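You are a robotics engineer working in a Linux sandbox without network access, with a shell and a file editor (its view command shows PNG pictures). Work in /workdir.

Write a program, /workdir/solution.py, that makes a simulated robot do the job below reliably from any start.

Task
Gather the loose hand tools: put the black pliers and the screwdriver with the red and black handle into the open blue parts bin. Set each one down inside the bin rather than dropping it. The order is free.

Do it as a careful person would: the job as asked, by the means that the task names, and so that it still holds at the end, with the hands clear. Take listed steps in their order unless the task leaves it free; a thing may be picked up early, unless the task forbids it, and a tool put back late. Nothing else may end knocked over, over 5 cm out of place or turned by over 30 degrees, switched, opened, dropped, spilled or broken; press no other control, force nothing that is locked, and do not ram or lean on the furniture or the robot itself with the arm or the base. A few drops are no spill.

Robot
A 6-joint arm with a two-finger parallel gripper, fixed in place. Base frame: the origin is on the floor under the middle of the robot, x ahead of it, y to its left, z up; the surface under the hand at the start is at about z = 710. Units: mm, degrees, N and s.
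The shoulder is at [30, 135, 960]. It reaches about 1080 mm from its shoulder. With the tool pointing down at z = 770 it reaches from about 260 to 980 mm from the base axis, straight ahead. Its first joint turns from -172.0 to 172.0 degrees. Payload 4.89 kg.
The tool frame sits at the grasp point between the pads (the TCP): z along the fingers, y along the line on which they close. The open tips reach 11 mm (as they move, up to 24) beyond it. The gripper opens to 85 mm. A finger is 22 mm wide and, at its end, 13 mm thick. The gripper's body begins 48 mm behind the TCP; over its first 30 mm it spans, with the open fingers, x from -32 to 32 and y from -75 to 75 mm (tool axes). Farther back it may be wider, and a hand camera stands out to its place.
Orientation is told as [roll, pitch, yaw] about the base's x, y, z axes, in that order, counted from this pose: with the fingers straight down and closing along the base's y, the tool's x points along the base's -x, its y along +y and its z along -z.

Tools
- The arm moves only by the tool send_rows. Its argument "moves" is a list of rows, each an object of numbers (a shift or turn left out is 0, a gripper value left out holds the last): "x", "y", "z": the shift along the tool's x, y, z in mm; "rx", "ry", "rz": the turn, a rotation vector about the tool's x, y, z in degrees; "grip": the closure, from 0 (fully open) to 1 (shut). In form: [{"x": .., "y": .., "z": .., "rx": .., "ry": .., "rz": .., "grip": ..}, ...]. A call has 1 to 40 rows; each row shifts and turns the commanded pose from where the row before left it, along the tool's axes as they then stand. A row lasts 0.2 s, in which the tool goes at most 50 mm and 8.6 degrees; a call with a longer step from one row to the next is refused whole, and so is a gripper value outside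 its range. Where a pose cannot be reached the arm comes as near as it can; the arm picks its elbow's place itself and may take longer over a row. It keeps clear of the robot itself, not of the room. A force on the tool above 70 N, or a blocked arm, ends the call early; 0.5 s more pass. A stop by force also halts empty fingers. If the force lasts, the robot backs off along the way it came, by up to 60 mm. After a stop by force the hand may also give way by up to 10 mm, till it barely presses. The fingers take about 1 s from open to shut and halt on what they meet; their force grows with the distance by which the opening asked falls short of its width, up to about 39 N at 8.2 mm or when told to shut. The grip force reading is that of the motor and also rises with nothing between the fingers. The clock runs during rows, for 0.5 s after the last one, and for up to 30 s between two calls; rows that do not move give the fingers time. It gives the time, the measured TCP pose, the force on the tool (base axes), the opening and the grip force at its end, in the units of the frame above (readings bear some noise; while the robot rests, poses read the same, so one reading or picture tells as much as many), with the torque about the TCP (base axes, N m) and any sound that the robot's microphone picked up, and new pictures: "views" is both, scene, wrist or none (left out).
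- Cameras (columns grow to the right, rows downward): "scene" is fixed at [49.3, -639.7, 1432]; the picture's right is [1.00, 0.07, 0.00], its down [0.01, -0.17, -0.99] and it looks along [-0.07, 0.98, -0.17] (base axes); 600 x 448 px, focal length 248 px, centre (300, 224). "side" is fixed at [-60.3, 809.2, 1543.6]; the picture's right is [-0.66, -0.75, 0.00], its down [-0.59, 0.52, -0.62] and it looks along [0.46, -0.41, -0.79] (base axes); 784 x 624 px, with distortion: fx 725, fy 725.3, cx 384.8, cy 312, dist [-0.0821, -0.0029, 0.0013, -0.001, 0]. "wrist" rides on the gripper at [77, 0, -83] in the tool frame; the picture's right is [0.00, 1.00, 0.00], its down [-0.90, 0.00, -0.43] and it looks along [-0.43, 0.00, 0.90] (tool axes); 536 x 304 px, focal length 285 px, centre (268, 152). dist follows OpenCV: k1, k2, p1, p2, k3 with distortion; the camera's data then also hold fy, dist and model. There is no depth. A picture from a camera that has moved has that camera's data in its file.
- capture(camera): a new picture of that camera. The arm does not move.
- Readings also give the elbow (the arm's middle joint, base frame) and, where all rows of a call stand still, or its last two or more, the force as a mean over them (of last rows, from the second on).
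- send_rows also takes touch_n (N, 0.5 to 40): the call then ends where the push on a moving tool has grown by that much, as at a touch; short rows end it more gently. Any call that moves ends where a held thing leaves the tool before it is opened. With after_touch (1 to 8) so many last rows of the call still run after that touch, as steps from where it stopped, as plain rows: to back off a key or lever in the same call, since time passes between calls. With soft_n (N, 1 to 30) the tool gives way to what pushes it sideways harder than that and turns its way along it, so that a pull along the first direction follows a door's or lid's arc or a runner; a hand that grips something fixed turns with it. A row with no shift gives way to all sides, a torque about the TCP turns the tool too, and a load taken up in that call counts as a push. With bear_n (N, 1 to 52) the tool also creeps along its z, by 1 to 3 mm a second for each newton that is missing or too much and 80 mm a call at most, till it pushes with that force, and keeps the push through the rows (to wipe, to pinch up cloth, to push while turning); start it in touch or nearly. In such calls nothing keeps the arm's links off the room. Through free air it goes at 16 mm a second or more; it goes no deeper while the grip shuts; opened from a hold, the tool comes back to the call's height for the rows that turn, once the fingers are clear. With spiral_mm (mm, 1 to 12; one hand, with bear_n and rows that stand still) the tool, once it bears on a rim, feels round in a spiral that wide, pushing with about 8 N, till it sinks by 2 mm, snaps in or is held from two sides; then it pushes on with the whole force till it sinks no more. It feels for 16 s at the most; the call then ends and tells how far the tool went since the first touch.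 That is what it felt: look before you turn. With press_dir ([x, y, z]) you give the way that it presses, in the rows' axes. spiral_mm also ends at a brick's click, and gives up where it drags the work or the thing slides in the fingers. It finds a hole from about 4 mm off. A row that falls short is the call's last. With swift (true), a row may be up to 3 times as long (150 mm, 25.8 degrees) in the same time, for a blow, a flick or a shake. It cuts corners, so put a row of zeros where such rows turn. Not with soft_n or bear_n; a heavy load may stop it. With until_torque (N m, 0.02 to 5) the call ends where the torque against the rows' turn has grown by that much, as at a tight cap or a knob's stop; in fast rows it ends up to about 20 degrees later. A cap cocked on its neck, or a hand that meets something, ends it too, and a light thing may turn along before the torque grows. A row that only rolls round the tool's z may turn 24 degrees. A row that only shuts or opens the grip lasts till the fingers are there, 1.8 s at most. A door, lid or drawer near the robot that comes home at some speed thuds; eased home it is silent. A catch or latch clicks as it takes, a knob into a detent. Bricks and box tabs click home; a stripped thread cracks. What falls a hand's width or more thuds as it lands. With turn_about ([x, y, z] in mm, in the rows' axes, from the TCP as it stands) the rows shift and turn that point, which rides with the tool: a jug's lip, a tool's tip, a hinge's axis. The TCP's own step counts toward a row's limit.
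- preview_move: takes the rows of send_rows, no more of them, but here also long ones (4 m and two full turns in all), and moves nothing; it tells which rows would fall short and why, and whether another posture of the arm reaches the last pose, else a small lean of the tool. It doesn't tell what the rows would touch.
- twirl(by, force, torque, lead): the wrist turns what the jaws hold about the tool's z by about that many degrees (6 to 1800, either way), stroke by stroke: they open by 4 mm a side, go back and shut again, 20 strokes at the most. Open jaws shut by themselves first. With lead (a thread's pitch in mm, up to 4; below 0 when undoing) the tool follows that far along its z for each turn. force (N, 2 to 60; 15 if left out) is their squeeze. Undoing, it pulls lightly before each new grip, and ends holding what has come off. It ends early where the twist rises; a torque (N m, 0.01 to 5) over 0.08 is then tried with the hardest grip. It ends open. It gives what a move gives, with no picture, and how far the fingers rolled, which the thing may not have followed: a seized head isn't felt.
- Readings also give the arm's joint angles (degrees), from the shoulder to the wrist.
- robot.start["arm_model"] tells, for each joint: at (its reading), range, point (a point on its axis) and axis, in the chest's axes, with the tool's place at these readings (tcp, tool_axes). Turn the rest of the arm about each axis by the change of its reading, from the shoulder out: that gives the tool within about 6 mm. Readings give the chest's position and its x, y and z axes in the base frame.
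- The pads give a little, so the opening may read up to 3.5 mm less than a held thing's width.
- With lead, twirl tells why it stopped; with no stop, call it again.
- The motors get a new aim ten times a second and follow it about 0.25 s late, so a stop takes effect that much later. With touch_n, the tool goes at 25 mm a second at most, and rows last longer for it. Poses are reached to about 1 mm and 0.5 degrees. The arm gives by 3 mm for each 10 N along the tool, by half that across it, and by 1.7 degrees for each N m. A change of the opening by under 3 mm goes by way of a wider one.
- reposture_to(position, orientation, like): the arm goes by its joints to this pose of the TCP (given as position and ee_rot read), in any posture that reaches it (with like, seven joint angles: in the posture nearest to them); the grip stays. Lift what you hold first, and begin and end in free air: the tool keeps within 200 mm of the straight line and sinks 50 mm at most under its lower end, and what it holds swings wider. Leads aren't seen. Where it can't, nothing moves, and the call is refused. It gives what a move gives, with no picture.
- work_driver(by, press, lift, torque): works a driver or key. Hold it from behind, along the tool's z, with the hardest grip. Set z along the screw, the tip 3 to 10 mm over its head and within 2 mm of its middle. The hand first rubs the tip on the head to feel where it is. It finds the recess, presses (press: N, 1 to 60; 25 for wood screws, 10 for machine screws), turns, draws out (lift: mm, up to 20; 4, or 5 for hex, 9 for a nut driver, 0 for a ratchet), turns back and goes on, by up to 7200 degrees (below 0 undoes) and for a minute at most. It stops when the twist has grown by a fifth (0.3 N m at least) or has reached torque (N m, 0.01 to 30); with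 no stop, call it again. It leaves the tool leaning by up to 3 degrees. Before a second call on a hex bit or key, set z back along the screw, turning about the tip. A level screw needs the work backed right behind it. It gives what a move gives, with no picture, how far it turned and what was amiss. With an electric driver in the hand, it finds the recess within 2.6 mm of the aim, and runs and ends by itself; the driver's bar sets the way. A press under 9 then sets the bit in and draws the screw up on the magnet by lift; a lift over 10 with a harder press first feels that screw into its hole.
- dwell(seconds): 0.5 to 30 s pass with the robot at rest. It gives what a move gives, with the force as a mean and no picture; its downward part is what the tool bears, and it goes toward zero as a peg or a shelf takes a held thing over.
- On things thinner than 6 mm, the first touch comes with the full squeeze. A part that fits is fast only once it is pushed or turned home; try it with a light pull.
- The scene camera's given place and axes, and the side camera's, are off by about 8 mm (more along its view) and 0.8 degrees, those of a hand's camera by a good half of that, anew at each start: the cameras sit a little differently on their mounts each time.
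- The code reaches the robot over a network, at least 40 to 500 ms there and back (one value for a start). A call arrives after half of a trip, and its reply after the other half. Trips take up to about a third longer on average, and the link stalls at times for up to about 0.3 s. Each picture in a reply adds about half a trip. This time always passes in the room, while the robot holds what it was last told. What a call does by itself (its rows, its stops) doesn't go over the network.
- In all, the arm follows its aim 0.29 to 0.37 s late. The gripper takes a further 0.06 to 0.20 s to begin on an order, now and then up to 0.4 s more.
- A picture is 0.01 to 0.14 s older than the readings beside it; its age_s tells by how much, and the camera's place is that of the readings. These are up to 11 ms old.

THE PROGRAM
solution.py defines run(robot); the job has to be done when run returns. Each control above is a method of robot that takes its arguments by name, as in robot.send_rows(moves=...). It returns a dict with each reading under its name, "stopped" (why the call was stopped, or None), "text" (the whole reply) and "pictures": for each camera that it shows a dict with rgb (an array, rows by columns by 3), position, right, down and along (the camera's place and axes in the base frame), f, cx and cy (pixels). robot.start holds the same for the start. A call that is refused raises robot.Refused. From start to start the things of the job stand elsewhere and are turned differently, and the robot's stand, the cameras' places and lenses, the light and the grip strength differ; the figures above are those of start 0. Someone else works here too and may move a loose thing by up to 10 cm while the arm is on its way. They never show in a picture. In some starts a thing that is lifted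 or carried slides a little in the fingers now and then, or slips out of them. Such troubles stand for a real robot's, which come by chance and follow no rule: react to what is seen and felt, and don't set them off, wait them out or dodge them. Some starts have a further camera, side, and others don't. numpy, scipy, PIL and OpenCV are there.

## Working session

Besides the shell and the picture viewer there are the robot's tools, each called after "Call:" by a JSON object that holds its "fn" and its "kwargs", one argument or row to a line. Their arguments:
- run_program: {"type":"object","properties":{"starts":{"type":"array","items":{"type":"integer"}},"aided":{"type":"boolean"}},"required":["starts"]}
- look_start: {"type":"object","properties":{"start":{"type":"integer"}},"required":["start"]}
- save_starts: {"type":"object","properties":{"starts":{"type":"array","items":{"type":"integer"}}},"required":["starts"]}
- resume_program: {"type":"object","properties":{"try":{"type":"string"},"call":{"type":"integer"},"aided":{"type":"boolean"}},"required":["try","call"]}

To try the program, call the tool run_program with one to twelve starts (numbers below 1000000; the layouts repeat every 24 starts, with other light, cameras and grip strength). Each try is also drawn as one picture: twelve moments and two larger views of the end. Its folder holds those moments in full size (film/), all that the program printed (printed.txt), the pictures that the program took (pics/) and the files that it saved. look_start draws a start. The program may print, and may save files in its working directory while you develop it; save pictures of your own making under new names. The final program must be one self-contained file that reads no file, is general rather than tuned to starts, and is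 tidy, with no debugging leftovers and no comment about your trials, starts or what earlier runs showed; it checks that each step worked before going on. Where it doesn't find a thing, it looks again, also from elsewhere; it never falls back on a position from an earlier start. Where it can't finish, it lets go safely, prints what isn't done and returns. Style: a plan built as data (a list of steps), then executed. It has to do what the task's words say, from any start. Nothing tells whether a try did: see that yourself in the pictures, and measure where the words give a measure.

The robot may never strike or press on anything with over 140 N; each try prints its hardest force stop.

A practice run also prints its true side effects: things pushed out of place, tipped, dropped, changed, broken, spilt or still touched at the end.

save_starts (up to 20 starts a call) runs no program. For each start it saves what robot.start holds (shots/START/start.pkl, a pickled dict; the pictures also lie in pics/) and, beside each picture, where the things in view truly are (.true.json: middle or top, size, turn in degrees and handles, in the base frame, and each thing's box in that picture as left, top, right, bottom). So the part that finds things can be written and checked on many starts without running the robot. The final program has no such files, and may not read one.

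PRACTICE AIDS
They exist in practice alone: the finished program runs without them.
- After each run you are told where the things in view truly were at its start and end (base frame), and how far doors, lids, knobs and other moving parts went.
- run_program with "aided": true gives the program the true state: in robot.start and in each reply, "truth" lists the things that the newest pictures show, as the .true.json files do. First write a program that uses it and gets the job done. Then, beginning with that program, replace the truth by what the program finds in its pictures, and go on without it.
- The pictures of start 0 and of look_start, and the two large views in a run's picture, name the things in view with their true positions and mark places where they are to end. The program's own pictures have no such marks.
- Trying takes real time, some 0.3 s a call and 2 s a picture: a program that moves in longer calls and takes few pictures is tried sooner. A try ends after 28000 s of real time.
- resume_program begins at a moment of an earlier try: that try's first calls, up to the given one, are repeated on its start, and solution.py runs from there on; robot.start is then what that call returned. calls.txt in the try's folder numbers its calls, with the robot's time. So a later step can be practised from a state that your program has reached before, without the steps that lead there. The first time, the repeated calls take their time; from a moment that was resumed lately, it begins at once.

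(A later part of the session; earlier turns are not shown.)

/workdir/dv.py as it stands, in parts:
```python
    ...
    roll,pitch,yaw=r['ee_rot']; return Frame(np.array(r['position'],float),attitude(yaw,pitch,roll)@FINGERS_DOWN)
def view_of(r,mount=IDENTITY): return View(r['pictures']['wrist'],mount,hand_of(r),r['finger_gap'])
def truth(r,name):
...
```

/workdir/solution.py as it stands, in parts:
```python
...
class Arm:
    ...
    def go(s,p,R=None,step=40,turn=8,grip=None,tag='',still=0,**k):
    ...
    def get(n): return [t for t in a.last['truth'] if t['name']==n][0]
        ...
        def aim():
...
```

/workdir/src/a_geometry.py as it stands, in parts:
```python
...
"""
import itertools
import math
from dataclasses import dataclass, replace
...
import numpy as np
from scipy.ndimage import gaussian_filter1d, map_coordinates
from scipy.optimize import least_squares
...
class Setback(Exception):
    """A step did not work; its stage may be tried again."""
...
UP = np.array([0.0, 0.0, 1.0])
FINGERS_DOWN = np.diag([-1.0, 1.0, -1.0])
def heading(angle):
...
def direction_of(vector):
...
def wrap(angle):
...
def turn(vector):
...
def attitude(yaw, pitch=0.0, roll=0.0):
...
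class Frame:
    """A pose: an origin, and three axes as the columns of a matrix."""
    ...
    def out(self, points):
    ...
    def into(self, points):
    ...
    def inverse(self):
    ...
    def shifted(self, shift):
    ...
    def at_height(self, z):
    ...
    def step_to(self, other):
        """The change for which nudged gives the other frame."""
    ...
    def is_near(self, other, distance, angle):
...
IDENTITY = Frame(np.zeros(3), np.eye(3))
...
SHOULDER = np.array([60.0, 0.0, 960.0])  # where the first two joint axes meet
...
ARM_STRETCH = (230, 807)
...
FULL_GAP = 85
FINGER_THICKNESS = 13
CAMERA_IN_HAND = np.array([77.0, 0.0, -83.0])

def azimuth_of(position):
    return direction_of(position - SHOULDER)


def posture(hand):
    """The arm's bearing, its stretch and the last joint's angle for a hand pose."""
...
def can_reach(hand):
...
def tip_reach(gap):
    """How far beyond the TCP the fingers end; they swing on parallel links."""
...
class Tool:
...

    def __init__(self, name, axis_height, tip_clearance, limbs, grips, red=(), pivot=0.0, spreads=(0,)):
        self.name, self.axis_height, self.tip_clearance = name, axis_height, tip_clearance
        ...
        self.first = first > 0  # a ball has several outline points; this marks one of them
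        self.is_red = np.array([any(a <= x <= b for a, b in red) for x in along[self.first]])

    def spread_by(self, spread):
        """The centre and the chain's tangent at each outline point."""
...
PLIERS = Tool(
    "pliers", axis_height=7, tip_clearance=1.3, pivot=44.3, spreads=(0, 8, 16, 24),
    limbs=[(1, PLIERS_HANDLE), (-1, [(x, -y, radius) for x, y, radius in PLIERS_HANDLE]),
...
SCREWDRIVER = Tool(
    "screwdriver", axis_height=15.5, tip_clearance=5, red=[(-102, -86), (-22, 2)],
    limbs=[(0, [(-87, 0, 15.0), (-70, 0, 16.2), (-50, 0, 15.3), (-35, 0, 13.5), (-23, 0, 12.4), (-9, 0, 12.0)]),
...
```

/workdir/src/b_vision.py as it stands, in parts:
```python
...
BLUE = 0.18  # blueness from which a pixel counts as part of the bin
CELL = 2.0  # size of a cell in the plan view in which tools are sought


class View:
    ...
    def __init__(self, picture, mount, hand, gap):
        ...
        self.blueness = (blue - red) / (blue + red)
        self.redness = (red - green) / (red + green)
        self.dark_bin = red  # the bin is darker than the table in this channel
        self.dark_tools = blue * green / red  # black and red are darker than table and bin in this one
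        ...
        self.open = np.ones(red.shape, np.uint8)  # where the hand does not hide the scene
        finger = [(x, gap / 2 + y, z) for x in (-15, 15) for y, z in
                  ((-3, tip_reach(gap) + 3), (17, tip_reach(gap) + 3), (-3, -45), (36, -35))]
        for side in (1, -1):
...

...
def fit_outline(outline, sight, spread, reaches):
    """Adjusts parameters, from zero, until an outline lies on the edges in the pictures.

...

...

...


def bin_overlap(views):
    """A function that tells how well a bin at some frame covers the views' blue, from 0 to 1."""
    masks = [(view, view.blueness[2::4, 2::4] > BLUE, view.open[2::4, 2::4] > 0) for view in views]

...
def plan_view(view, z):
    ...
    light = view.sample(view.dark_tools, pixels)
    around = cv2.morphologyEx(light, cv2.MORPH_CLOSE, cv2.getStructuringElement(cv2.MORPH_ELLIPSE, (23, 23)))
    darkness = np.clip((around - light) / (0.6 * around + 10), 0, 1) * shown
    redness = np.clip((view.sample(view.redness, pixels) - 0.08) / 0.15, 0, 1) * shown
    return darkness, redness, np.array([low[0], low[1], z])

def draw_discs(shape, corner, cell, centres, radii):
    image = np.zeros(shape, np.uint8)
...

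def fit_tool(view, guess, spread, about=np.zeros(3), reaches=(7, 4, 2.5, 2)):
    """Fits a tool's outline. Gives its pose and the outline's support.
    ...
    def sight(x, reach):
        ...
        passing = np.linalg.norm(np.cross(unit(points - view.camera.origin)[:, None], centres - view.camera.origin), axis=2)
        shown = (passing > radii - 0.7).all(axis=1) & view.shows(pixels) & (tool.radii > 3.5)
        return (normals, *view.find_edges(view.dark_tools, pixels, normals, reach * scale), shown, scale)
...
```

View /workdir/v/m.png

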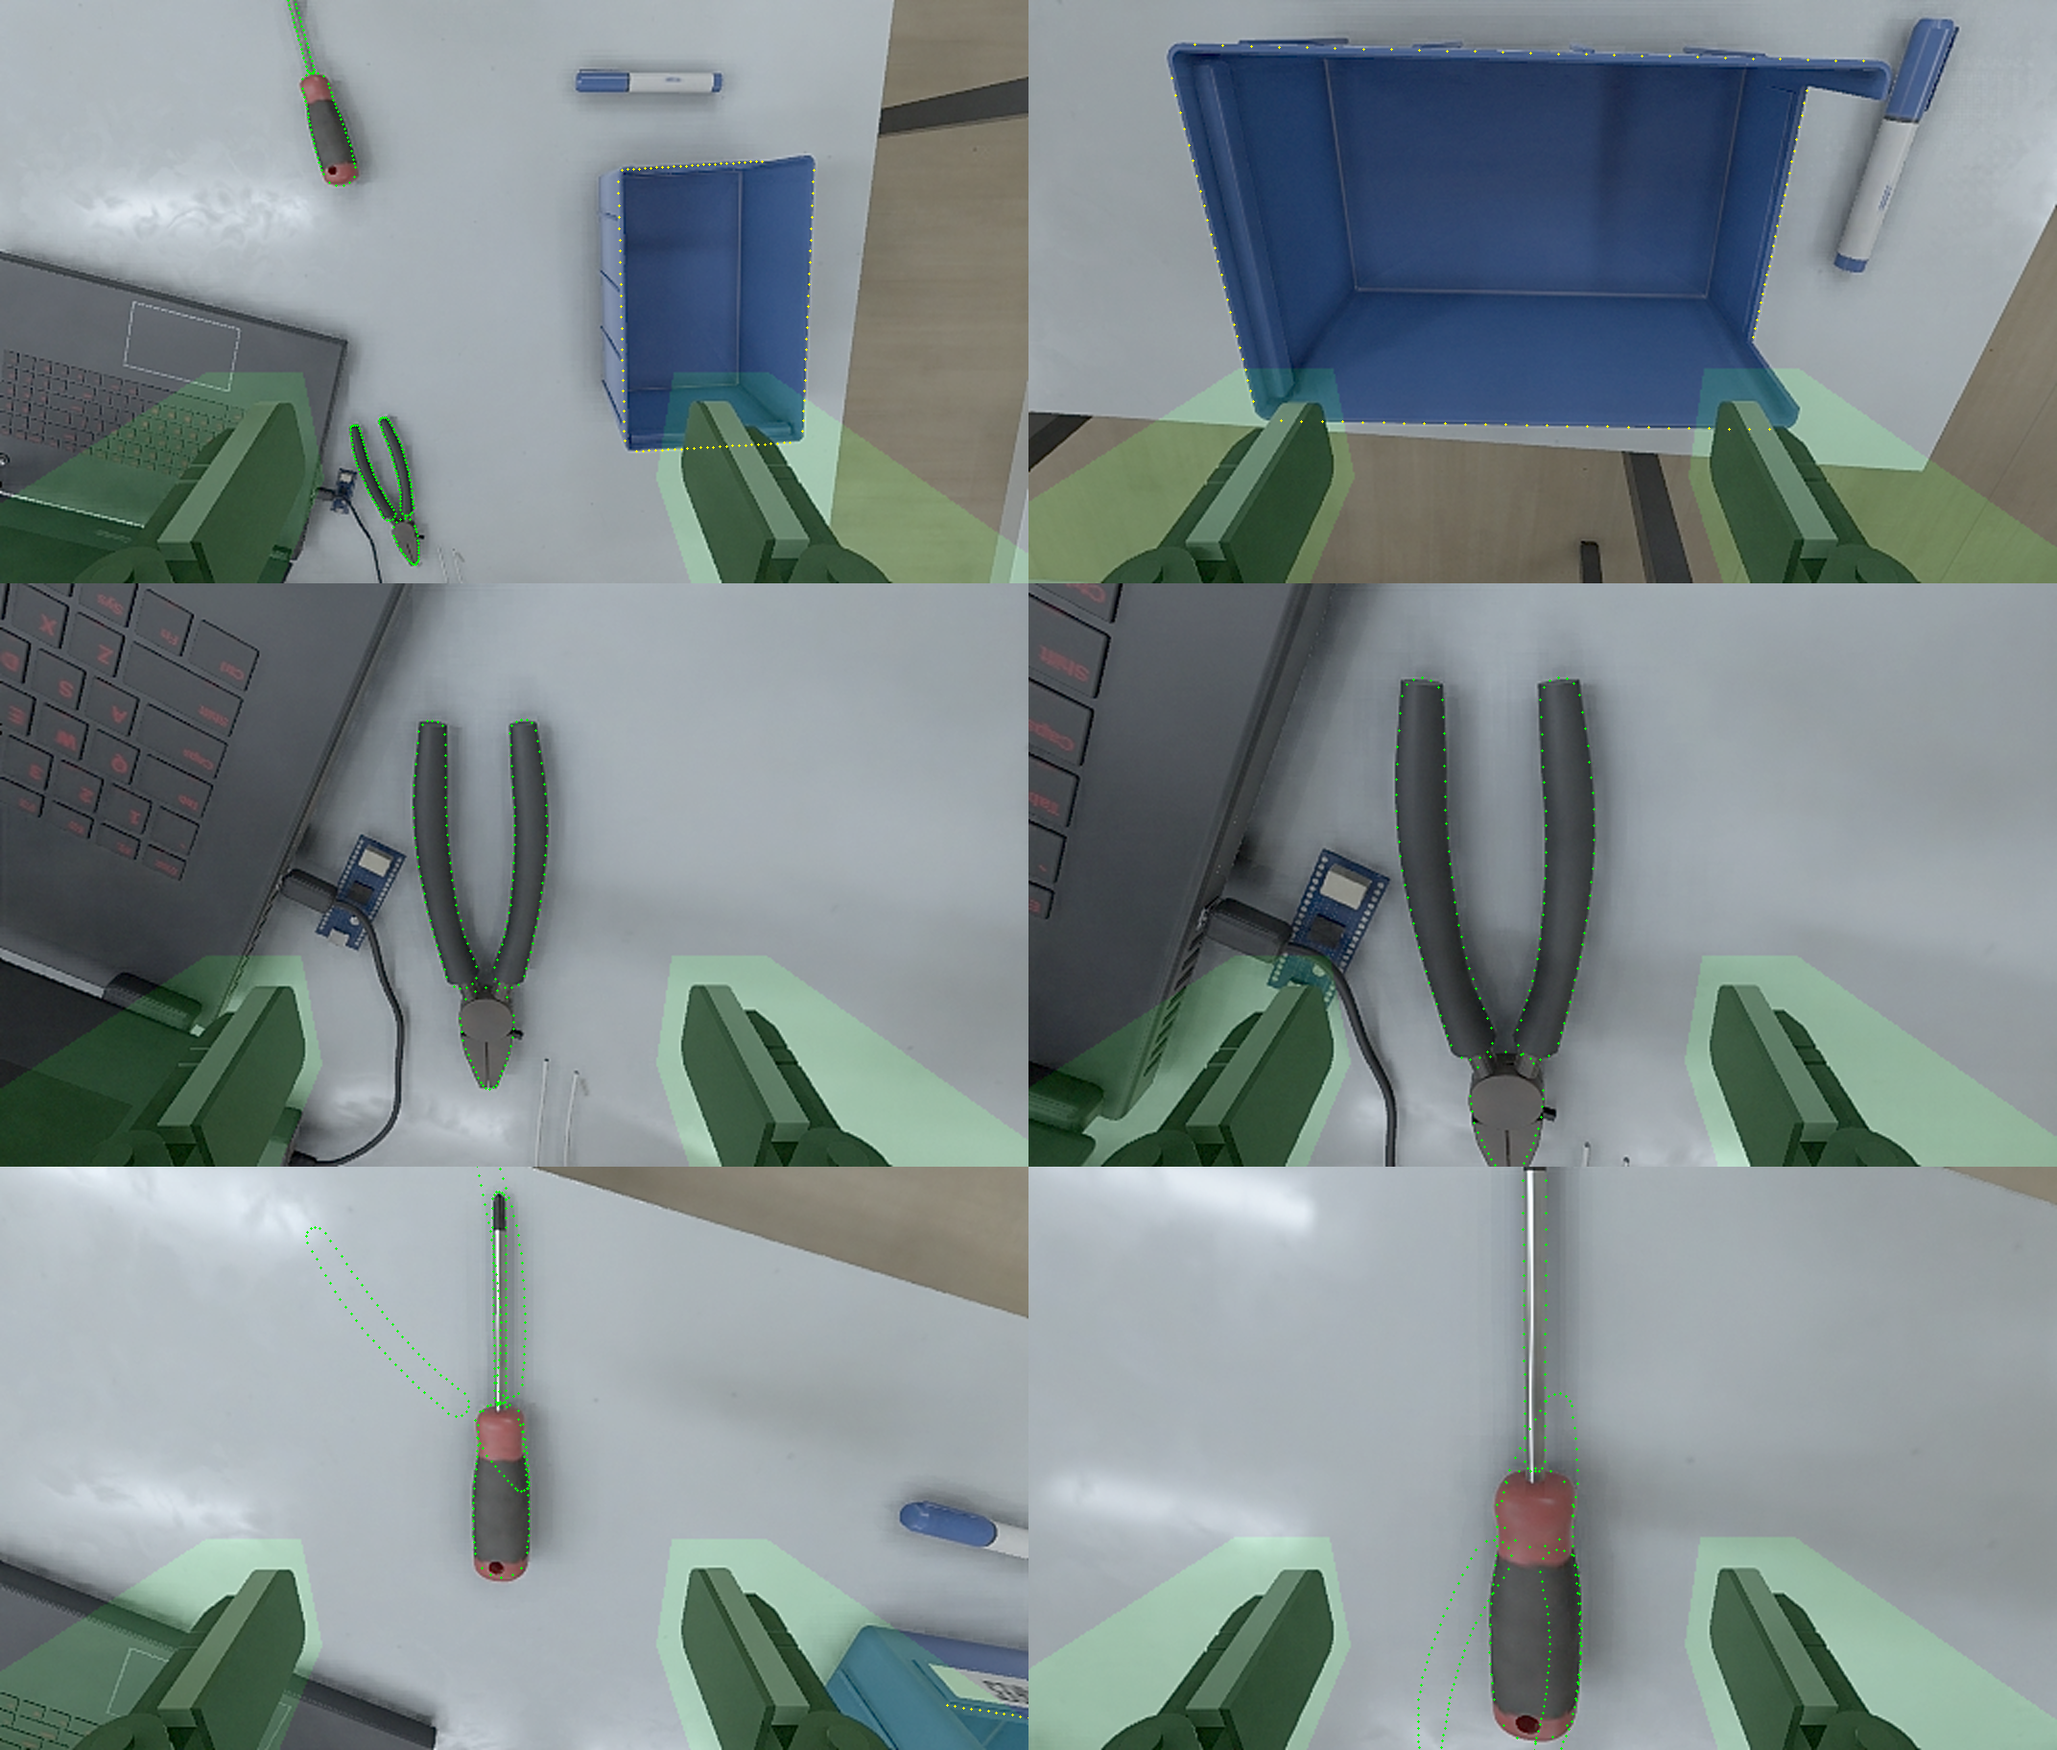

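```bash
cd /workdir
python - <<'E'
import re
s=open('src/b_vision.py').read()
s=s.replace("CELL = 2.0  # size of a cell in the plan view in which tools are sought\n","CELL = 3.0  # size of a cell in the plan view in which tools are sought\nTEMPLATE = 40  # half the size of a tool's template, in cells\n")
s=s.replace("self.redness = (red - green) / (red + green)\n","self.redness = (red - green) / (red + green) - np.maximum(green - blue, 0) / (green + blue)\n")
s=s.replace("((-3, tip_reach(gap) + 3), (17, tip_reach(gap) + 3), (-3, -45), (36, -35))]","((-2, tip_reach(gap) + 2), (15, tip_reach(gap) + 2), (-2, -45), (34, -38))]").replace("for x in (-15, 15) for y, z in","for x in (-14, 14) for y, z in")
s=s.replace("masks = [(view, view.blueness[2::4, 2::4] > BLUE, view.open[2::4, 2::4] > 0) for view in views]","masks = [(view, binary_fill_holes(view.blueness[2::4, 2::4] > BLUE), view.open[2::4, 2::4] > 0) for view in views]")
s=s.replace("(23, 23)","(15, 15)").replace("(view.sample(view.redness, pixels) - 0.08) / 0.15","(view.sample(view.redness, pixels) - 0.06) / 0.15")
a=s.index("def draw_discs"); b=s.index("def fit_tool")
s=s[:a]+'''def draw_discs(centres, radii, half_size=(TEMPLATE, TEMPLATE)):
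    """A plan of discs, in cells, with the origin in its middle."""
    image = np.zeros((2 * half_size[1] + 1, 2 * half_size[0] + 1), np.uint8)
    for (x, y), radius in zip((centres[:, :2] / CELL + half_size) * 8, radii / CELL * 8):
        cv2.circle(image, (round(x), round(y)), round(radius), 1, -1, shift=3)
    return image.astype(np.float32)


@functools.cache
def tool_templates(tool):
    """For each turn and spread of a tool: its pose, and the kernels that match its darkness and redness."""
    def contrast(part, rest):
        return (part / part.sum() - rest / rest.sum())[::-1, ::-1]

    templates = []
    for spread, yaw in itertools.product(tool.spreads, range(0, 360, 5)):
        pose = ToolPose(tool, Frame(np.zeros(3), attitude(yaw)), spread)
        (centres, radii), red = pose.balls(), tool.is_red
        ring = draw_discs(centres, radii + 9) - draw_discs(centres, radii + 2.5)
        kernels = [contrast(draw_discs(centres, radii - 2), ring)]
        if red.any():
            painted = draw_discs(centres[red], radii[red] * 0.55)
            kernels.append(contrast(painted, np.maximum(draw_discs(centres[~red], radii[~red] * 0.4) - painted, ring)))
        templates.append((pose, kernels))
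    return templates


def spot_tool(view, tool, table):
    """The likeliest pose of a tool that lies on the table, and its score from 0 to 1."""
    *layers, corner = plan_view(view, table + tool.axis_height)
    size = [fft.next_fast_len(length + 2 * TEMPLATE, real=True) for length in layers[0].shape]
    spectra = [fft.rfft2(layer, size) for layer in layers]
    matches = []
    for pose, kernels in tool_templates(tool):
        answers = [fft.irfft2(spectrum * fft.rfft2(kernel, size), size) for spectrum, kernel in zip(spectra, kernels)]
        _, peak, _, (column, row) = cv2.minMaxLoc(np.prod(np.maximum(answers, 0), axis=0))
        place = corner + CELL * np.array([column - TEMPLATE, row - TEMPLATE, 0])
        matches.append((pose.through(IDENTITY.shifted(place)), peak ** (1 / len(kernels))))
    return max(matches, key=lambda match: match[1])


'''+s[b:]
s=s.replace("& (tool.radii > 3.5)","& ~tool.is_shiny")
open('src/b_vision.py','w').write(s)
s=open('src/a_geometry.py').read()
s=s.replace("import itertools\n","import functools\nimport itertools\n").replace("from scipy.ndimage import gaussian_filter1d","from scipy import fft\nfrom scipy.ndimage import binary_fill_holes, gaussian_filter1d")
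s=s.replace("red=(), pivot","red=(), shiny=(), pivot").replace("        self.is_red = np.array([any(a <= x <= b for a, b in red) for x in along[self.first]])\n","        self.is_red = np.array([any(a <= x <= b for a, b in red) for x in along[self.first]])\n        self.is_shiny = np.array([any(a <= x <= b for a, b in shiny) for x in along])\n")
s=s.replace("spreads=(0, 8, 16, 24)","spreads=(0, 9, 18, 27)").replace("red=[(-102, -86), (-22, 2)],","red=[(-102, -86), (-20, 2)], shiny=[(2, 87)],")
open('src/a_geometry.py','w').write(s)
E
cat > src/c_planning.py <<'E'
# ---------------------------------------------------------------- planning

SAFE_HEIGHT = 300  # of the TCP over the table, on the way between places
CARRY_HEIGHT = 178  # of the TCP over the table, at which a held tool clears the rim
RELEASE = 7  # by how much the fingers open to let go
WALL_MARGIN = np.array([6.0, 4.5])  # wanted room to the bin's end and side walls
SIGHT_TILT = 17  # of the line from the camera to what it looks at, against the fingers


def drawn_in(hand):
    """The hand pose, pulled toward the robot as far as the arm's length asks."""
    inward = -heading(azimuth_of(hand.origin))
    for pull in range(0, 300, 5):
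        if posture(hand.shifted(pull * inward))[1] <= ARM_STRETCH[1]:
            return hand.shifted(pull * inward)
    return hand


def vantage(target, distance, twists, lowest):
    """A hand pose that shows the target from as nearly above as the arm allows, or None."""
    azimuth = azimuth_of(target)
    for swing, twist in itertools.product(range(0, 50, 5), twists):
        leaning = turn(-swing * heading(azimuth + 90))
        axes = leaning @ attitude(azimuth + twist, SIGHT_TILT) @ FINGERS_DOWN
        back = leaning @ UP
        hand = Frame(target + distance * back - axes @ CAMERA_IN_HAND, axes)
        hand = hand.shifted(back * max(lowest - hand.origin[2], 0) / back[2])
        if can_reach(hand):
            return hand
    return None


def way_between(start, goal, stride):
    """Poses from start to goal, on an arc round the robot, that keep the last joint in its range."""
    def coordinates(hand):
        offset, fingers = hand.origin - SHOULDER, hand.axes[:, 2]
        lean = np.degrees(np.cross(-UP, fingers) / np.sinc(math.acos(min(-fingers[2], 1)) / np.pi))
        yaw = direction_of(-turn(-lean) @ hand.axes[:, 0])
        return np.array([math.hypot(*offset[:2]), direction_of(offset), offset[2], yaw, *lean[:2]])

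    first = coordinates(start)
    change = coordinates(goal) - first
    bearing_change, _, roll_change = np.subtract(posture(goal), posture(start))
    change[3] = bearing_change - roll_change + wrap(change[3] - bearing_change + roll_change)
    length = math.hypot(change[0], (first[0] + max(change[0], 0)) * math.radians(change[1]), change[2])
    count = max(math.ceil(length / stride), math.ceil((abs(change[3]) + math.hypot(*change[4:])) / 8), 1)
    return [Frame(SHOULDER + radius * heading(azimuth) + z * UP, turn([*lean, 0]) @ attitude(yaw) @ FINGERS_DOWN)
            for radius, azimuth, z, yaw, *lean in np.linspace(first, first + change, count + 1)[1:]]


def hand_on(tool, grip, pitch=0, roll=0):
    """The hand's pose in the frame of a lying tool, with the shut fingertips just above the table."""
    axes = attitude(grip.skew, pitch, roll) @ FINGERS_DOWN
    lowest = (fingertips(grip.width) @ axes.T)[:, 2].min()
    depth = (tool.tip_clearance - tool.axis_height - lowest) / axes[2, 2]
    return Frame(np.append(grip.point, 0) + depth * axes[:, 2], axes)


def clutter_under(view, hand, gap, table):
    """The share of the table under the open fingers that looks taken."""
    pads = np.array([(x, side * (gap / 2 + y), 0) for x in range(-12, 13, 3) for y in range(1, 15, 2)
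                     for side in (1, -1)])
    surround = np.array([(x, y, 0) for x in range(-80, 81, 10) for y in range(-80, 81, 10)])
    level = Frame(hand.out(tip_reach(gap) * UP), attitude(hand.yaw)).at_height(table)
    under, around = (view.sample(view.dark_bin, view.project(level.out(points))) for points in (pads, surround))
    return np.mean(under < 0.45 * np.percentile(around, 70))


def grasp_options(pose, view, bin_frame, penalties):
    """Ways to take a lying tool, best first: the grip, and the hand's pose in the tool's frame."""
    tool, table, options = pose.tool, bin_frame.origin[2], []
    for listed, pitch, roll in itertools.product(tool.grips, range(-25, 26, 5), range(-15, 16, 5)):
        straddles = listed.point[1] == 0
        grip = replace(listed, opening=min(listed.opening + straddles * 0.8 * max(pose.spread, 0), FULL_GAP))
        pad_rise = (grip.width + FINGER_THICKNESS) * math.sin(math.radians(abs(roll)))
        if tool.tip_clearance + pad_rise > tool.axis_height or (pose.spread > 3 and not straddles):
            continue
        on_tool = hand_on(tool, grip, pitch, roll)
        hand = pose.frame * on_tool
        if not (can_reach(hand) and can_reach(hand.at_height(table + CARRY_HEIGHT))):
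            continue
        clearance = clearance_from_bin(bin_frame.into(hand.out(hand_hull(grip.opening))))
        if clearance > 2:
            cost = (grip.cost + penalties.get(grip.point, 0) + 0.15 * abs(pitch) + 0.4 * abs(roll)
                    + 0.5 * max(12 - clearance, 0) + 25 * clutter_under(view, hand, grip.opening, table))
            options.append((cost, grip, on_tool))
    return [option[1:] for option in sorted(options, key=lambda option: option[0])]


@dataclass(frozen=True, eq=False)
class Placement:
    """A way to set a held tool down: the hand at first touch and the tool, in the bin's frame."""

    hand: Frame
    pose: ToolPose
    gap: float
    cost: float


def floor_taken(pose, hand=None, gap=0):
    """The cells of the bin's floor that a tool covers, and the fingers if given."""
    centres, radii = pose.balls()
    if hand is not None:
        tips = [(x, side * (gap + RELEASE + FINGER_THICKNESS) / 2, tip_reach(gap)) for x in (-6, 6) for side in (1, -1)]
        centres, radii = np.concatenate([centres, hand.out(np.array(tips))]), np.append(radii, [7] * 4)
    return draw_discs(centres, radii + 1, (38, 24)).ravel()


def placements(held, gap, bin_frame):
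    """The good ways to set down a tool that is held as given, in tool axes."""
    hull, found = hand_hull(gap + RELEASE), []
    entry_level = bin_frame.origin[2] + CARRY_HEIGHT
    for end, skew, pitch, roll in itertools.product((0, 180), range(-20, 21, 5), range(-14, 15, 7), range(-15, 16, 5)):
        pose = replace(held, frame=Frame(np.zeros(3), attitude(end + skew, pitch, roll)))
        hand, body = pose.frame * held.frame.inverse(), pose.hull()
        height = FLOOR[2] - min(body[:, 2].min(), hand.out(fingertips(gap))[:, 2].min())
        outline = np.concatenate([body + (0, 4, 0), body - (0, 4, 0), hand.out(hull)])
        least, most = room_inside(outline + height * UP)
        margin = np.minimum((most - least) / 2, WALL_MARGIN)
        if margin.min() < 1:
            continue
        fall = max(height - FLOOR[2] - held.tool.axis_height, 0)
        cost = fall + 0.1 * (abs(pitch) + abs(roll)) + 3 * (WALL_MARGIN - margin).sum()
        spots = (np.unique(np.linspace(low, high, 3).round()) for low, high in zip(least + margin, most - margin))
        for x, y in itertools.product(*spots):
            shift = IDENTITY.shifted(np.array([x, y, height]))
            goal = bin_frame * shift * hand
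            if can_reach(goal) and can_reach(goal.at_height(entry_level)):
                found.append(Placement(shift * hand, pose.through(shift), gap, cost))
    return sorted(found, key=lambda option: option.cost)[:1200]


def best_placement(options, hand, stowed, later):
    """The option that keeps clear of the stowed tools and leaves room for one of the later placements."""
    def with_fingers(choices):
        return np.array([floor_taken(choice.pose, choice.hand, choice.gap) for choice in choices])

    crowding = CELL ** 2 / 40
    costs = np.array([option.cost + 0.01 * np.linalg.norm(hand.step_to(option.hand)[3:]) for option in options])
    for pose in stowed:
        costs += crowding * with_fingers(options) @ floor_taken(pose)
    if later:
        shared = np.array([floor_taken(option.pose) for option in options]) @ with_fingers(later).T
        costs += (crowding * shared + [option.cost for option in later]).min(axis=1)
    return options[int(costs.argmin())]


E
cat > src/d_job.py <<'E'
# ------------------------------------------------------------------ motion

class Arm:
    """Moves the hand to poses in the base frame and keeps the newest readings."""

    STILL = [{"x": 0.0}] * 2  # rows in which the arm catches up with its aim

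    def __init__(self, robot):
        self.robot = robot
        self.read(robot.start)
        self.aim = self.hand

    def read(self, reading):
        roll, pitch, yaw = reading["ee_rot"]
        self.hand = Frame(np.array(reading["position"], float), attitude(yaw, pitch, roll) @ FINGERS_DOWN)
        self.gap = reading["finger_gap"]
        self.picture = (reading.get("pictures") or {}).get("wrist")

    def send(self, rows, aim, **options):
        """Runs rows that lead to aim. Tells whether a touch that was asked for ended them."""
        try:
            reading = self.robot.send_rows(moves=rows, **options)
        except self.robot.Refused as refusal:
            raise Setback(f"a move was refused ({refusal})") from refusal
        self.read(reading)
        stop = reading["stopped"]
        touched = bool(stop) and "as much as was asked" in stop
        on_course = (touched or not stop) and self.hand.is_near(aim, np.inf, 2)
        self.aim = Frame(self.hand.origin, aim.axes if on_course else self.hand.axes)
        if stop and not touched:
            raise Setback(f"the move was stopped ({stop})")
        return touched

    def move(self, *goals, stride=40, gap=None, touch=None, look=False):
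        """Goes through the goals. With touch (N) it ends where it meets something, and tells so."""
        poses = [self.aim]
        for goal in goals:
            poses += way_between(poses[-1], goal, stride)
        rows = [dict(zip(("x", "y", "z", "rx", "ry", "rz"), before.step_to(after).tolist()))
                for before, after in zip(poses, poses[1:])] + self.STILL
        if gap is not None:
            rows[0] = {**rows[0], "grip": 1 - gap / FULL_GAP}
        for first in range(0, len(rows), 40):
            options = {"touch_n": touch} if touch else {}
            if look and first + 40 >= len(rows):
                options["views"] = "wrist"
            if self.send(rows[first:first + 40], poses[min(first + 40, len(poses) - 1)], **options):
                return True
        if not self.hand.is_near(poses[-1], 15, 5):
            raise Setback("the hand did not get where it was sent")
        return False

    def feel_down(self, goal, beyond):
        """Goes down to the goal, slowly at the end and so far beyond it. Tells whether it touched."""
        return (self.move(goal.shifted(8 * UP), stride=5, touch=3)
                or self.move(goal.shifted(-beyond * UP), stride=1.5, touch=3))

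    def set_gap(self, gap):
        self.send([{"grip": 1 - min(gap / FULL_GAP, 1)}], self.aim)


# --------------------------------------------------------------------- job

TOOLS = (PLIERS, SCREWDRIVER)
START_CLEARANCE = 290  # about how far the table lies under the hand at the start
NOMINAL_TABLE = 710
ANY_TWIST = (0, 70, -70, 130, -150)
SEARCH_PLACES = [SHOULDER + radius * heading(azimuth) for radius in (420, 660, 900) for azimuth in range(-45, 136, 45)]
CALIBRATION_VIEWS = [((-100,), 270), ((-150,), 380), ((0,), 260), ((70,), 380), ((140,), 270)]  # twists, distance
LOCATING_VIEWS = [((0, -70, -150), 300), ((70, 130), 300)]
RESTING = (4, 4, 1, 0.5, 0.5, 4, 4)  # expected errors of a lying tool's pose, for fit_tool
LOOSE = (6, 6, 4, 3, 4, 6, 4)  # the same where it may lie on another tool
GRIPPED = (8, 2, 3, 2, 8, 3, 2)  # the same in the hand


class Job:
    """The steps of the job, and what is known about the things so far."""

    def __init__(self, robot):
        self.arm = Arm(robot)
        self.mount = IDENTITY  # the wrist camera's true pose in its reported one
        self.calibrated = False
        self.table = NOMINAL_TABLE
        self.bin = None
        self.hints = {}  # where each tool was last known to be
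        self.stowed = {}  # the tools seen lying in the bin, in its frame
        self.penalties = {}  # for grip points that have failed
        self.sighting = None  # the tool to be taken next, and the view that showed it
        self.held = None  # the tool in the hand, in tool axes
        self.grip = None
        self.taken_from = None

    # -- moving and looking

    def rise(self, height):
        """Goes straight up, clear of the bin, and on to this height over the table."""
        hand = self.arm.aim
        levels = sorted({self.table + min(height, CARRY_HEIGHT), self.table + height})
        goals = [drawn_in(hand.at_height(level)) for level in levels if level > hand.origin[2] + 3]
        if goals:
            self.arm.move(*goals, stride=25)

    def travel(self, goal, **options):
        """Goes to a pose by way of the safe height."""
        self.rise(SAFE_HEIGHT)
        above = drawn_in(goal.at_height(max(goal.origin[2], self.table + SAFE_HEIGHT)))
        self.arm.move(above, goal, **options)

    def view(self):
        """What the wrist camera shows now."""
        if self.arm.picture is None:
            self.arm.move(look=True)
        return View(self.arm.picture, self.mount, self.arm.hand, self.arm.gap)

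    def look_at(self, place, level, distance, twists=ANY_TWIST):
        """A view of a place so high over the table, or None if it is out of reach."""
        target = np.append(place[:2], self.table + level)
        goal = vantage(target, distance, twists, self.table + SAFE_HEIGHT)
        if goal is None:
            return None
        self.travel(goal, gap=None if self.held else FULL_GAP, look=True)
        view = self.view()
        if self.held:
            view.hide_tool(self.held.through(view.hand))
        return view

    def search(self, hint):
        """Views of the table: round the hint first, if there is one, then farther and farther off."""
        middle = self.arm.hand.origin if hint is None else hint
        wide = sorted(SEARCH_PLACES, key=lambda place: np.linalg.norm((place - middle)[:2]))
        looks = [] if hint is None else [(hint, 400, ANY_TWIST), (hint, 520, ANY_TWIST[::-1])]
        for place, distance, twists in looks + [(place, 560, twists) for twists in ((0,), (80,)) for place in wide]:
            view = self.look_at(place, 0, distance, twists)
            if view is not None:
                yield view

    # -- the bin

    def find_bin(self):
        """Finds and measures the bin. The first time, its rim also calibrates the camera."""
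        for view in self.search(None if self.bin is None else self.bin.origin):
            rough = spot_bin([view], self.table)
            if rough is None:
                continue
            views = [self.look_at(rough.origin, RIM[2], distance, twists)
                     for twists, distance in (LOCATING_VIEWS if self.calibrated else CALIBRATION_VIEWS)]
            views = [view for view in views if view is not None]
            rough = spot_bin(views, self.table) if len(views) > 1 else None
            if rough is None:
                continue
            frame, mount, support = fit_bin(views, rough, self.mount, calibrate=not self.calibrated)
            if support > 0.75:
                self.bin, self.mount, self.table, self.calibrated = frame, mount, frame.origin[2], True
                return
            raise Setback("the views of the bin do not agree")
        raise Setback("the bin is not to be seen")

    def follow_bin(self, view):
        """Measures the bin anew in a view. Tells whether it is still about where it was."""
        frame, _, support = fit_bin([view], self.bin, self.mount)
        if support < 0.6 or bin_overlap([view])(frame) < 0.75:
            return False
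        self.bin = frame
        return True

    # -- the tools

    def identify(self, view, tool, least_score):
        rough, score = spot_tool(view, tool, self.table)
        if score < least_score:
            return None
        pose, support = fit_tool(view, rough, RESTING if self.is_clear_of_bin(rough) else LOOSE)
        return pose if support > least_score + 0.15 else None

    def is_clear_of_bin(self, pose, distance=0):
        return bool((np.abs(self.bin.into(pose.frame.origin)[:2]) > RIM[:2] + distance).any())

    def find_tool(self, tool):
        """Finds a tool, on the table or in the bin, and measures it from close by."""
        self.stowed.pop(tool, None)
        for view in self.search(self.hints.get(tool)):
            pose = self.identify(view, tool, 0.35)
            if pose is not None and np.linalg.norm(view.camera.into(pose.frame.origin) - (0, -60, 400)) > 70:
                view = self.look_at(pose.frame.origin, 0, 400)
                pose = view and self.identify(view, tool, 0.4)
            if pose is None:
                continue
            if not self.is_clear_of_bin(pose, 150) and not self.follow_bin(view):
                self.find_bin()
            self.sighting, self.hints[tool] = (pose, view), pose.frame.origin
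            if lies_in_bin(pose.through(self.bin.inverse())):
                self.stowed[tool] = pose.through(self.bin.inverse())
            return
        raise Setback(f"the {tool.name} is not to be seen")

    def look_again(self, pose, tolerance):
        """Measures a lying tool from close above, and checks that it has stayed put."""
        again, support = fit_tool(self.view(), pose, RESTING)
        if support < 0.55 or not again.frame.is_near(pose.frame, tolerance, tolerance):
            raise Setback(f"the {pose.tool.name} is no longer where it was seen")
        return again

    def pick_up(self, tool):
        """Feels for the table astride the tool, closes on it and lifts it."""
        pose, view = self.sighting
        options = grasp_options(pose, view, self.bin, self.penalties)
        choice = next((option for option in options
                       if placements(ToolPose(tool, option[1].inverse()), option[0].width, self.bin)), None)
        if choice is None:
            raise Setback(f"there is no way to take the {tool.name} that leads into the bin")
        grip, on_tool = choice
        hover = 2 * tool.axis_height + 15

        goal = pose.frame * on_tool
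        self.travel(goal.at_height(self.table + CARRY_HEIGHT), gap=grip.opening)
        if self.arm.move(goal.shifted(hover * UP), stride=5, touch=3, look=True):
            self.blame(grip, f"something is in the hand's way over the {tool.name}")
        pose = self.look_again(pose, 10)

        goal = pose.frame * on_tool
        growth = tip_reach(grip.width) - tip_reach(grip.opening)
        contact = goal.shifted(-(tool.tip_clearance + growth) * UP)
        self.arm.move(goal.shifted(hover * UP), stride=5)
        if not self.arm.feel_down(contact, 10) or self.arm.hand.origin[2] > contact.origin[2] + 6:
            self.blame(grip, f"the fingers did not come down on the table beside the {tool.name}")
        self.taken_from = goal.at_height(self.arm.hand.origin[2] + tool.tip_clearance + growth)
        self.arm.move(self.taken_from, stride=3, look=True)
        pose = self.look_again(pose, 5)

        self.arm.set_gap(0)
        if abs(self.arm.gap - grip.width) > 7:
            self.arm.set_gap(grip.opening)
            self.blame(grip, f"the fingers did not close on the {tool.name}")
        self.held, self.grip = ToolPose(tool, on_tool.inverse()), grip
        self.arm.move(self.taken_from.at_height(self.table + CARRY_HEIGHT), stride=15, look=True)
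        self.measure_held(self.view())

    def blame(self, grip, reason):
        self.penalties[grip.point] = self.penalties.get(grip.point, 0) + 3
        raise Setback(reason)

    def is_holding(self):
        return self.held is not None and self.arm.gap > self.grip.width / 2

    def measure_held(self, view):
        """Finds how the tool now lies in the fingers."""
        name = self.held.tool.name
        if not self.is_holding():
            raise Setback(f"the {name} has slipped out")
        pinch, fits = np.append(self.grip.point, 0), []
        for pitch in (0, 12, -12, 25, -25):
            swung = self.held.frame * Frame(pinch, attitude(0, pitch)) * IDENTITY.shifted(-pinch)
            fits.append(fit_tool(view, replace(self.held, frame=view.hand * swung), GRIPPED, pinch))
            if fits[-1][1] > 0.8:
                break
        pose, support = max(fits, key=lambda fit: fit[1])
        if support < 0.5:
            self.blame(self.grip, f"the {name} does not lie in the fingers as it should")
        self.held = pose.through(view.hand.inverse())

    def choose_placement(self):
        tool = self.held.tool
        options = placements(self.held, self.arm.gap, self.bin)
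        if not options:
            self.blame(self.grip, f"the {tool.name} does not fit into the bin as it is held")
        later = [placement for other in TOOLS[TOOLS.index(tool) + 1:] if other not in self.stowed for placement in
                 placements(ToolPose(other, hand_on(other, other.grips[0]).inverse()), other.grips[0].width, self.bin)]
        return best_placement(options, self.bin.inverse() * self.arm.hand, self.stowed.values(), later)

    def line_up(self):
        """Carries the tool over the bin, looks at both, and gives the hand's pose at the floor."""
        checked = False
        for _ in range(6):
            goal = self.bin * self.choose_placement().hand
            entry = goal.at_height(self.table + CARRY_HEIGHT)
            if checked and self.arm.hand.is_near(entry, 30, 30):
                self.arm.move(entry, stride=10)
                return goal
            if self.arm.hand.origin[2] > entry.origin[2] + 50:
                self.travel(entry, stride=30, look=True)
            else:
                self.arm.move(entry, stride=30, look=True)
            view = self.view()
            self.measure_held(view)
            view.hide_tool(self.held.through(view.hand))
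            checked = self.follow_bin(view)
            if not checked:
                self.find_bin()
        raise Setback("the hand could not be lined up with the bin")

    def rests_in_bin(self):
        """Whether the held tool is down between the bin's walls, with blue floor round it."""
        view = self.view()
        self.measure_held(view)
        pose = self.held.through(view.hand)
        view.hide_tool(pose)
        beside = view.project(pose.frame.out(np.array(list(itertools.product(range(-80, 81, 5), range(-40, 41, 5), [0])))))
        blue = view.sample(view.blueness, beside[view.shows(beside)]) > BLUE
        return lies_in_bin(pose.through(self.bin.inverse())) and blue.sum() > 0.5 * len(blue)

    def set_down(self, tool):
        """Lowers the held tool into the bin until it rests there, and lets go."""
        for _ in range(4):
            goal = self.line_up()
            touched = self.arm.feel_down(goal, 25)
            if touched and self.arm.hand.origin[2] < goal.origin[2] + 20 and self.rests_in_bin():
                self.hints[tool] = self.bin.origin
                self.let_go()
                return
            self.rise(CARRY_HEIGHT)
        raise Setback(f"the {tool.name} did not come to rest on the bin's floor")

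    def let_go(self):
        self.arm.set_gap(self.arm.gap + RELEASE)
        self.held = None
        self.rise(SAFE_HEIGHT)

    def recover(self):
        """Frees the hand after a setback; a tool that is still held goes back where it was taken."""
        for _ in range(3):
            try:
                if self.held and not self.is_holding():
                    self.hints[self.held.tool], self.held = self.arm.hand.origin, None
                self.rise(CARRY_HEIGHT)
                if self.held:
                    self.arm.move(self.taken_from.at_height(self.table + CARRY_HEIGHT), stride=30)
                    self.arm.feel_down(self.taken_from, 10)
                    self.let_go()
                return
            except Setback as setback:
                print(f"While freeing the hand: {setback}.")


# -------------------------------------------------------------------- plan

ATTEMPTS = 6


@dataclass(frozen=True)
class Stage:
    """Steps that are run in order, and begun again after a setback, until the goal holds."""

    goal: str
    holds: object
    steps: list


def build_plan(job):
    def stow(tool, goal):
        steps = [functools.partial(step, tool) for step in (job.find_tool, job.pick_up, job.set_down, job.find_tool)]
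        return Stage(goal, lambda: tool in job.stowed, steps)

    return [
        Stage("find the bin", lambda: job.bin is not None, [job.find_bin]),
        stow(PLIERS, "put the pliers into the bin"),
        stow(SCREWDRIVER, "put the screwdriver into the bin"),
        stow(PLIERS, "see that the pliers are still in the bin"),
    ]


def carry_out(stage, job):
    for _ in range(ATTEMPTS):
        try:
            for step in stage.steps:
                step()
                if stage.holds():
                    return True
        except Setback as setback:
            print(f"Trying to {stage.goal}: {setback}.")
            job.recover()
    return False


def run(robot):
    job = Job(robot)
    for stage in build_plan(job):
        if not carry_out(stage, job) and job.bin is None:
            break
    missing = [tool.name for tool in TOOLS if tool not in job.stowed]
    print(f"Not done: {' and '.join(missing)} not in the bin." if missing else "Both tools lie in the bin.")
E
sed -i '/^START_CLEARANCE/d' src/d_job.py
cat > src/z_dev.py <<'E'


# ---- development logging (not part of the final program)
import pickle as _pk, time as _tm, traceback as _tb
_LOG=[]; _run=run; _TR=[]
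def _note(*a):
    _TR.append(' '.join(str(x) for x in a))
def _f(fr): return f"{np.round(fr.origin,1).tolist()} {np.round(Rotation.from_matrix(fr.axes).as_euler('xyz',degrees=True),1).tolist()}"
class _Proxy:
    def __init__(s,r): s._r=r; s.start=r.start; s.Refused=r.Refused; _LOG.append(('start',dict(r.start)))
    def send_rows(s,**k):
        import sys
        names=[]; f=sys._getframe(1)
        while f and f.f_code.co_name!='carry_out':
            n=f.f_code.co_name
            if n not in('send','move','_w','<listcomp>','run'): names.append(n)
            f=f.f_back
        L=s._r.send_rows(**k); tag='/'.join(names[::-1]); L2=dict(L); _LOG.append((tag,L2))
        _note(len(_LOG)-1,tag,L['clock'],L['position'],L['ee_rot'],'F',L['contact_force'],'gap',L['finger_gap'],L['finger_force'],'j',L['joint angles'][-1],'PIC' if L.get('pictures') else '',(L['stopped'] or '')[:60], L.get('sound',''))
        return L
def _wrap(name,fmt):
    g=globals(); fn=g[name]
    def _w(*a,**k):
        t=_tm.process_time(); r=fn(*a,**k); _note('     ',name,fmt(r,a),f'({_tm.process_time()-t:.1f}s)'); _LOG[-1][1].setdefault('dbg',[]).append((name,fmt(r,a))); return r
    g[name]=_w
_wrap('spot_bin',lambda r,a:r and _f(r))
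_wrap('fit_bin',lambda r,a:f"{_f(r[0])} mount {_f(r[1])} sup {r[2]:.2f} ov {bin_overlap(a[0])(r[0]):.2f}")
_wrap('spot_tool',lambda r,a:f"{a[1].name} {_f(r[0].frame)} sp {r[0].spread} sc {r[1]:.2f}")
_wrap('fit_tool',lambda r,a:f"{r[0].tool.name} {_f(r[0].frame)} sp {r[0].spread:.1f} sup {r[1]:.2f} inhand {_f(Frame(np.zeros(3),FINGERS_DOWN)*a[0].hand.inverse()*r[0].frame)}")
_wrap('grasp_options',lambda r,a:f"{len(r)} {r[0][0] if r else ''} {_f(r[0][1]*Frame(np.zeros(3),FINGERS_DOWN)) if r else ''}")
_wrap('best_placement',lambda r,a:f"{len(a[0])} tool {_f(r.pose.frame)} hand {_f(r.hand*Frame(np.zeros(3),FINGERS_DOWN))} cost {r.cost:.1f}")
_Job=Job; _JOBS=[]
class Job(_Job):
    def __init__(s,r): super().__init__(r); _JOBS.append(s)
    def recover(s): _note('RECOVER',_tb.format_exc().strip().splitlines()[-1]); super().recover()
def run(robot):
    try: _run(_Proxy(robot))
    except Exception: print(_tb.format_exc()); _note(_tb.format_exc())
    finally:
        j=_JOBS[-1]; _LOG[0][1]['mount']=(j.mount.origin,j.mount.axes); _LOG[0][1]['table']=j.table
        _pk.dump(_LOG,open('log.pkl','wb')); open('trace.txt','w').write('\n'.join(_TR)+'\n')
E
cat > make.sh <<'E'
#!/bin/bash
cd /workdir
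if [ "$1" = clean ]; then cat src/[a-y]_*.py > solution.py; else cat src/[a-y]_*.py src/z_dev.py > solution.py; fi
python -c "import ast;ast.parse(open('solution.py').read())" && wc -l solution.py
E
chmod +x make.sh; ./make.sh; python t1.py | tail -34
cat > t2.py <<'E'
from dv import *
for bx,by,yaw in ((311,645,-131),(332,891,57),(311,876,130),(294,833,-122)):
    b=Frame(np.array([bx,by,710.]),attitude(yaw))
    t=time.time()
    later=placements(ToolPose(SCREWDRIVER,hand_on(SCREWDRIVER,SCREWDRIVER.grips[0]).inverse()),30,b); t1=time.time()-t
    for g in (PLIERS.grips[0],PLIERS.grips[2]):
        t=time.time()
        o=placements(ToolPose(PLIERS,hand_on(PLIERS,g).inverse()),g.width,b)
        p=best_placement(o,IDENTITY,[],later); q=best_placement(later,IDENTITY,[p.pose],[])
        e=lambda f:Rotation.from_matrix(f.axes).as_euler('xyz',degrees=True)
        print(len(o),len(later),p.pose.frame.origin,e(p.pose.frame),round(p.cost,1),'|',q.pose.frame.origin,e(q.pose.frame),round(q.cost,1),'overlap',9*floor_taken(p.pose)@floor_taken(q.pose,q.hand,30),round(t1,1),round(time.time()-t,1))
    for tw,d in CALIBRATION_VIEWS:
        h=vantage(b.origin+125*UP,d,tw,1010); print('   ',tw,d,h and (h.origin,np.round(posture(h)),round(np.degrees(np.arccos(-h.axes[2,2])))))
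E
python t2.py
```

```text
1144 solution.py
[310.9 641.6 710. ] -131.00000000000003 0.37294554710388184
[310.6 645.7 707.5] -131.1844659838991 [4.81, -3.5, -2.16, -0.07, 0.1, -0.0] 0.9974226804123711 0.6576294898986816
0 pliers 0.83 [677.4 596.6 714.5] 60 0 | [681.9 603.8 715. ] 60.2 0.5 0.93 1.3 0.18
0 screwdriver 0.74 [419.8 263.4 723. ] -120 0 | [419.8 258.8 723.3] -119.6 0.0 0.9 0.5 0.17
1 pliers 0.82 [680.1 604.  714.5] 60 0 | [681.6 603.8 714.8] 60.3 0.4 0.94 0.9 0.18
1 screwdriver 0.77 [419.5 261.8 723. ] -120 0 | [419.7 258.8 723.2] -119.6 0.0 0.96 0.4 0.12
2 pliers 0.77 [682.  604.3 714.5] 60 0 | [683.3 603.8 714.8] 60.8 0.4 0.9 1.1 0.15
2 screwdriver 0.38 [405.4 273.5 723. ] -135 0 | [408.1 267.  723.1] -132.3 0.0 0.47 0.6 0.17
3 pliers 0.76 [679.5 600.7 714.5] 60 0 | [682.7 603.5 714.8] 60.9 0.5 0.91 1.0 0.19
3 screwdriver 0.78 [419.7 259.8 723. ] -120 0 | [418.3 258.5 723.2] -121.7 0.0 0.94 0.6 0.17
4 pliers 0.44 [679.6 527.1 714.5] 10 27 | [678.  527.7 714.4] 12.5 28.7 0.3 0.9 0.19
4 screwdriver 0.1 [363.9 352.3 723. ] 180 0 | [356.2 353.7 723. ] 178.1 0.0 0.1 0.4 0.14
5 pliers 0.61 [682.6 604.2 714.5] 60 0 | [684.3 603.1 714.9] 61.3 0.3 0.75 0.7 0.19
5 screwdriver 0.29 [823.4 994.3 723. ] 30 0 | [823.8 991.3 723. ] 31.2 0.0 0.67 0.4 0.15
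6 pliers 0.58 [675.2 600.3 714.5] 65 0 | [683.3 602.9 714.7] 60.6 0.2 0.85 0.6 0.19
6 screwdriver 0.55 [408.9 271.6 723. ] -130 0 | [416.8 261.7 723.3] -123.7 0.0 0.89 0.3 0.17
7 pliers 0.3 [657.8 521.5 714.5] -115 27 | [656.  522.3 714.5] -115.2 26.5 0.17 0.4 0.19
7 screwdriver 0.37 [415.2 383.4 723. ] 135 0 | [408.9 386.6 722.9] 135.4 0.0 0.16 0.2 0.14
8 pliers 0.28 [326.5 911.7 714.5] 75 27 | [325.3 903.7 714.4] 71.8 32.0 0.2 0.5 0.19
8 screwdriver 0.0 [-104.   356.4  723. ] 0 0 | [-104.   356.4  723. ] 0.0 0.0 0.0 0.3 0.02
9 pliers 0.29 [ 54.5 755.1 714.5] -40 18 | [ 57.  754.4 714.6] -40.1 21.0 0.25 0.6 0.2
9 screwdriver 0.0 [-334.   268.8  723. ] 0 0 | [-334.   268.8  723. ] 0.0 0.0 0.0 0.3 0.02
10 pliers 0.82 [679.7 601.5 714.5] 60 0 | [682.1 602.5 715.3] 60.5 0.6 0.94 0.7 0.23
10 screwdriver 0.35 [707.  809.3 723. ] -70 0 | [711.4 812.1 723.1] -64.4 0.0 0.37 0.3 0.19
11 pliers 0.81 [680.5 602.1 714.5] 60 0 | [681.9 602.2 715.9] 60.6 0.5 0.86 0.3 0.22
11 screwdriver 0.08 [716.8 473.9 723. ] -90 0 | [719.8 470.3 722.9] -89.7 0.0 0.13 0.1 0.18
12 pliers 0.79 [681.2 603.8 714.5] 60 0 | [681.8 601.9 716.7] 60.1 0.2 0.86 0.2 0.21
12 screwdriver 0.09 [717.6 472.6 723. ] -90 0 | [717.  471.6 722.9] -90.7 0.0 0.14 0.1 0.18
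13 pliers 0.82 [680.1 601.  714.5] 60 0 | [682.2 602.5 715.3] 60.4 0.6 0.92 0.6 0.2
13 screwdriver 0.34 [707.6 805.8 723. ] -70 0 | [711.1 812.1 723.1] -65.1 0.0 0.35 0.3 0.19
14 pliers 0.34 [455.8 309.8 714.5] -130 0 | [450.8 313.3 714.5] -120.6 -12.0 0.3 0.4 0.18
14 screwdriver 0.66 [471.1 352.6 723. ] 60 0 | [464.2 349.2 723.2] 66.2 0.0 0.42 0.2 0.2
15 pliers 0.37 [458.4 311.8 714.5] -130 9 | [453.7 305.  714.5] -129.2 6.5 0.19 0.3 0.29
15 screwdriver 0.59 [473.8 354.6 723. ] 60 0 | [468.2 356.  723. ] 65.7 0.0 0.49 0.2 0.27
1200 1200 [18.   9.  16.3] [ -5.   0. 160.] 5.8 | [  1.  -30.   20.1] [-10.   0. -15.] 1.6 overlap 0.0 1.0 4.1
1200 1200 [18.  26.  16.3] [  0.   0. 160.] 5.3 | [ -1.  -19.   20.1] [  0.   0. -20.] 0.6 overlap 0.0 1.0 3.9
    (-100,) 270 (array([ 353.2,  619.4, 1010. ]), array([ 47., 637.,  78.]), 17)
    (-150,) 380 (array([ 318.5,  596.2, 1113.1]), array([ 50., 601., 132.]), 17)
    (0,) 260 (array([ 328.9,  691. , 1010. ]), array([ 59., 771.,  -9.]), 17)
    (70,) 380 (array([ 273.9,  677.6, 1113.1]), array([ 67., 743., -71.]), 17)
    (140,) 270 (array([ 267.7,  621.3, 1010. ]), array([  63.,  556., -147.]), 17)
372 350 [ 1.  22.  18.8] [-15.   0. 160.] 9.6 | [  1.  -22.   20.1] [ -5.   0. -15.] 1.1 overlap 54.0 0.8 1.8
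321 350 [ 2.  37.  22.4] [-10.   7. 170.] 13.1 | [  1.  -15.   20.1] [  0.   0. -15.] 0.6 overlap 0.0 0.8 1.5
    (-100,) 270 (array([ 366.9,  839. , 1010. ]), array([ 56., 784.,  83.]), 21)
    (-150,) 380 (array([ 336.1,  819.9, 1108.3]), array([ 59., 761., 137.]), 21)
    (0,) 260 (array([ 319.1,  848.9, 1010. ]), array([ 64., 771.,  -9.]), 13)
    (70,) 380 (array([ 264.5,  828.7, 1102.1]), array([ 72., 776., -71.]), 21)
    (140,) 270 (array([ 290.6,  864.1, 1010. ]), array([  69.,  779., -145.]), 17)
1200 1181 [ 18.  -22.   18.8] [  15.    0. -160.] 9.6 | [ 1.  15.  20.1] [ 0.  0. 15.] 0.6 overlap 36.0 1.0 4.3
1042 1181 [-13.   15.   16.3] [  5.   0. 170.] 5.8 | [  3.  -27.   19.1] [-15.   7.  -0.] 2.2 overlap 9.0 1.0 4.4
    (-100,) 270 (array([ 351.2,  839.6, 1010. ]), array([ 57., 801.,  83.]), 19)
    (-150,) 380 (array([ 323. ,  828.1, 1113.1]), array([ 60., 789., 137.]), 17)
    (0,) 260 (array([ 303.5,  849.9, 1010. ]), array([ 65., 790.,  -9.]), 8)
    (70,) 380 (array([ 251.1,  835.3, 1108. ]), array([ 73., 803., -71.]), 18)
    (140,) 270 (array([ 270.1,  848.4, 1010. ]), array([  70.,  760., -145.]), 17)
1200 1200 [18.   9.  16.3] [ -5.   0. 160.] 5.8 | [  1.  -30.   20.1] [-10.   0. -15.] 1.6 overlap 0.0 1.0 4.1
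1200 1200 [18.  27.  16.3] [  0.   0. 160.] 5.3 | [ -2.  -16.   19.1] [  0.   7. -20.] 0.7 overlap 9.0 1.0 4.0
    (-100,) 270 (array([ 338.5,  811.6, 1010. ]), array([ 57., 795.,  83.]), 17)
    (-150,) 380 (array([ 306.2,  785.2, 1113.1]), array([ 60., 748., 137.]), 17)
    (0,) 260 (array([ 291. ,  822.3, 1010. ]), array([ 65., 785.,  -9.]), 3)
    (70,) 380 (array([ 234.3,  791.9, 1108. ]), array([ 73., 762., -71.]), 18)
    (140,) 270 (array([ 253.2,  805.2, 1010. ]), array([  70.,  716., -145.]), 17)
```

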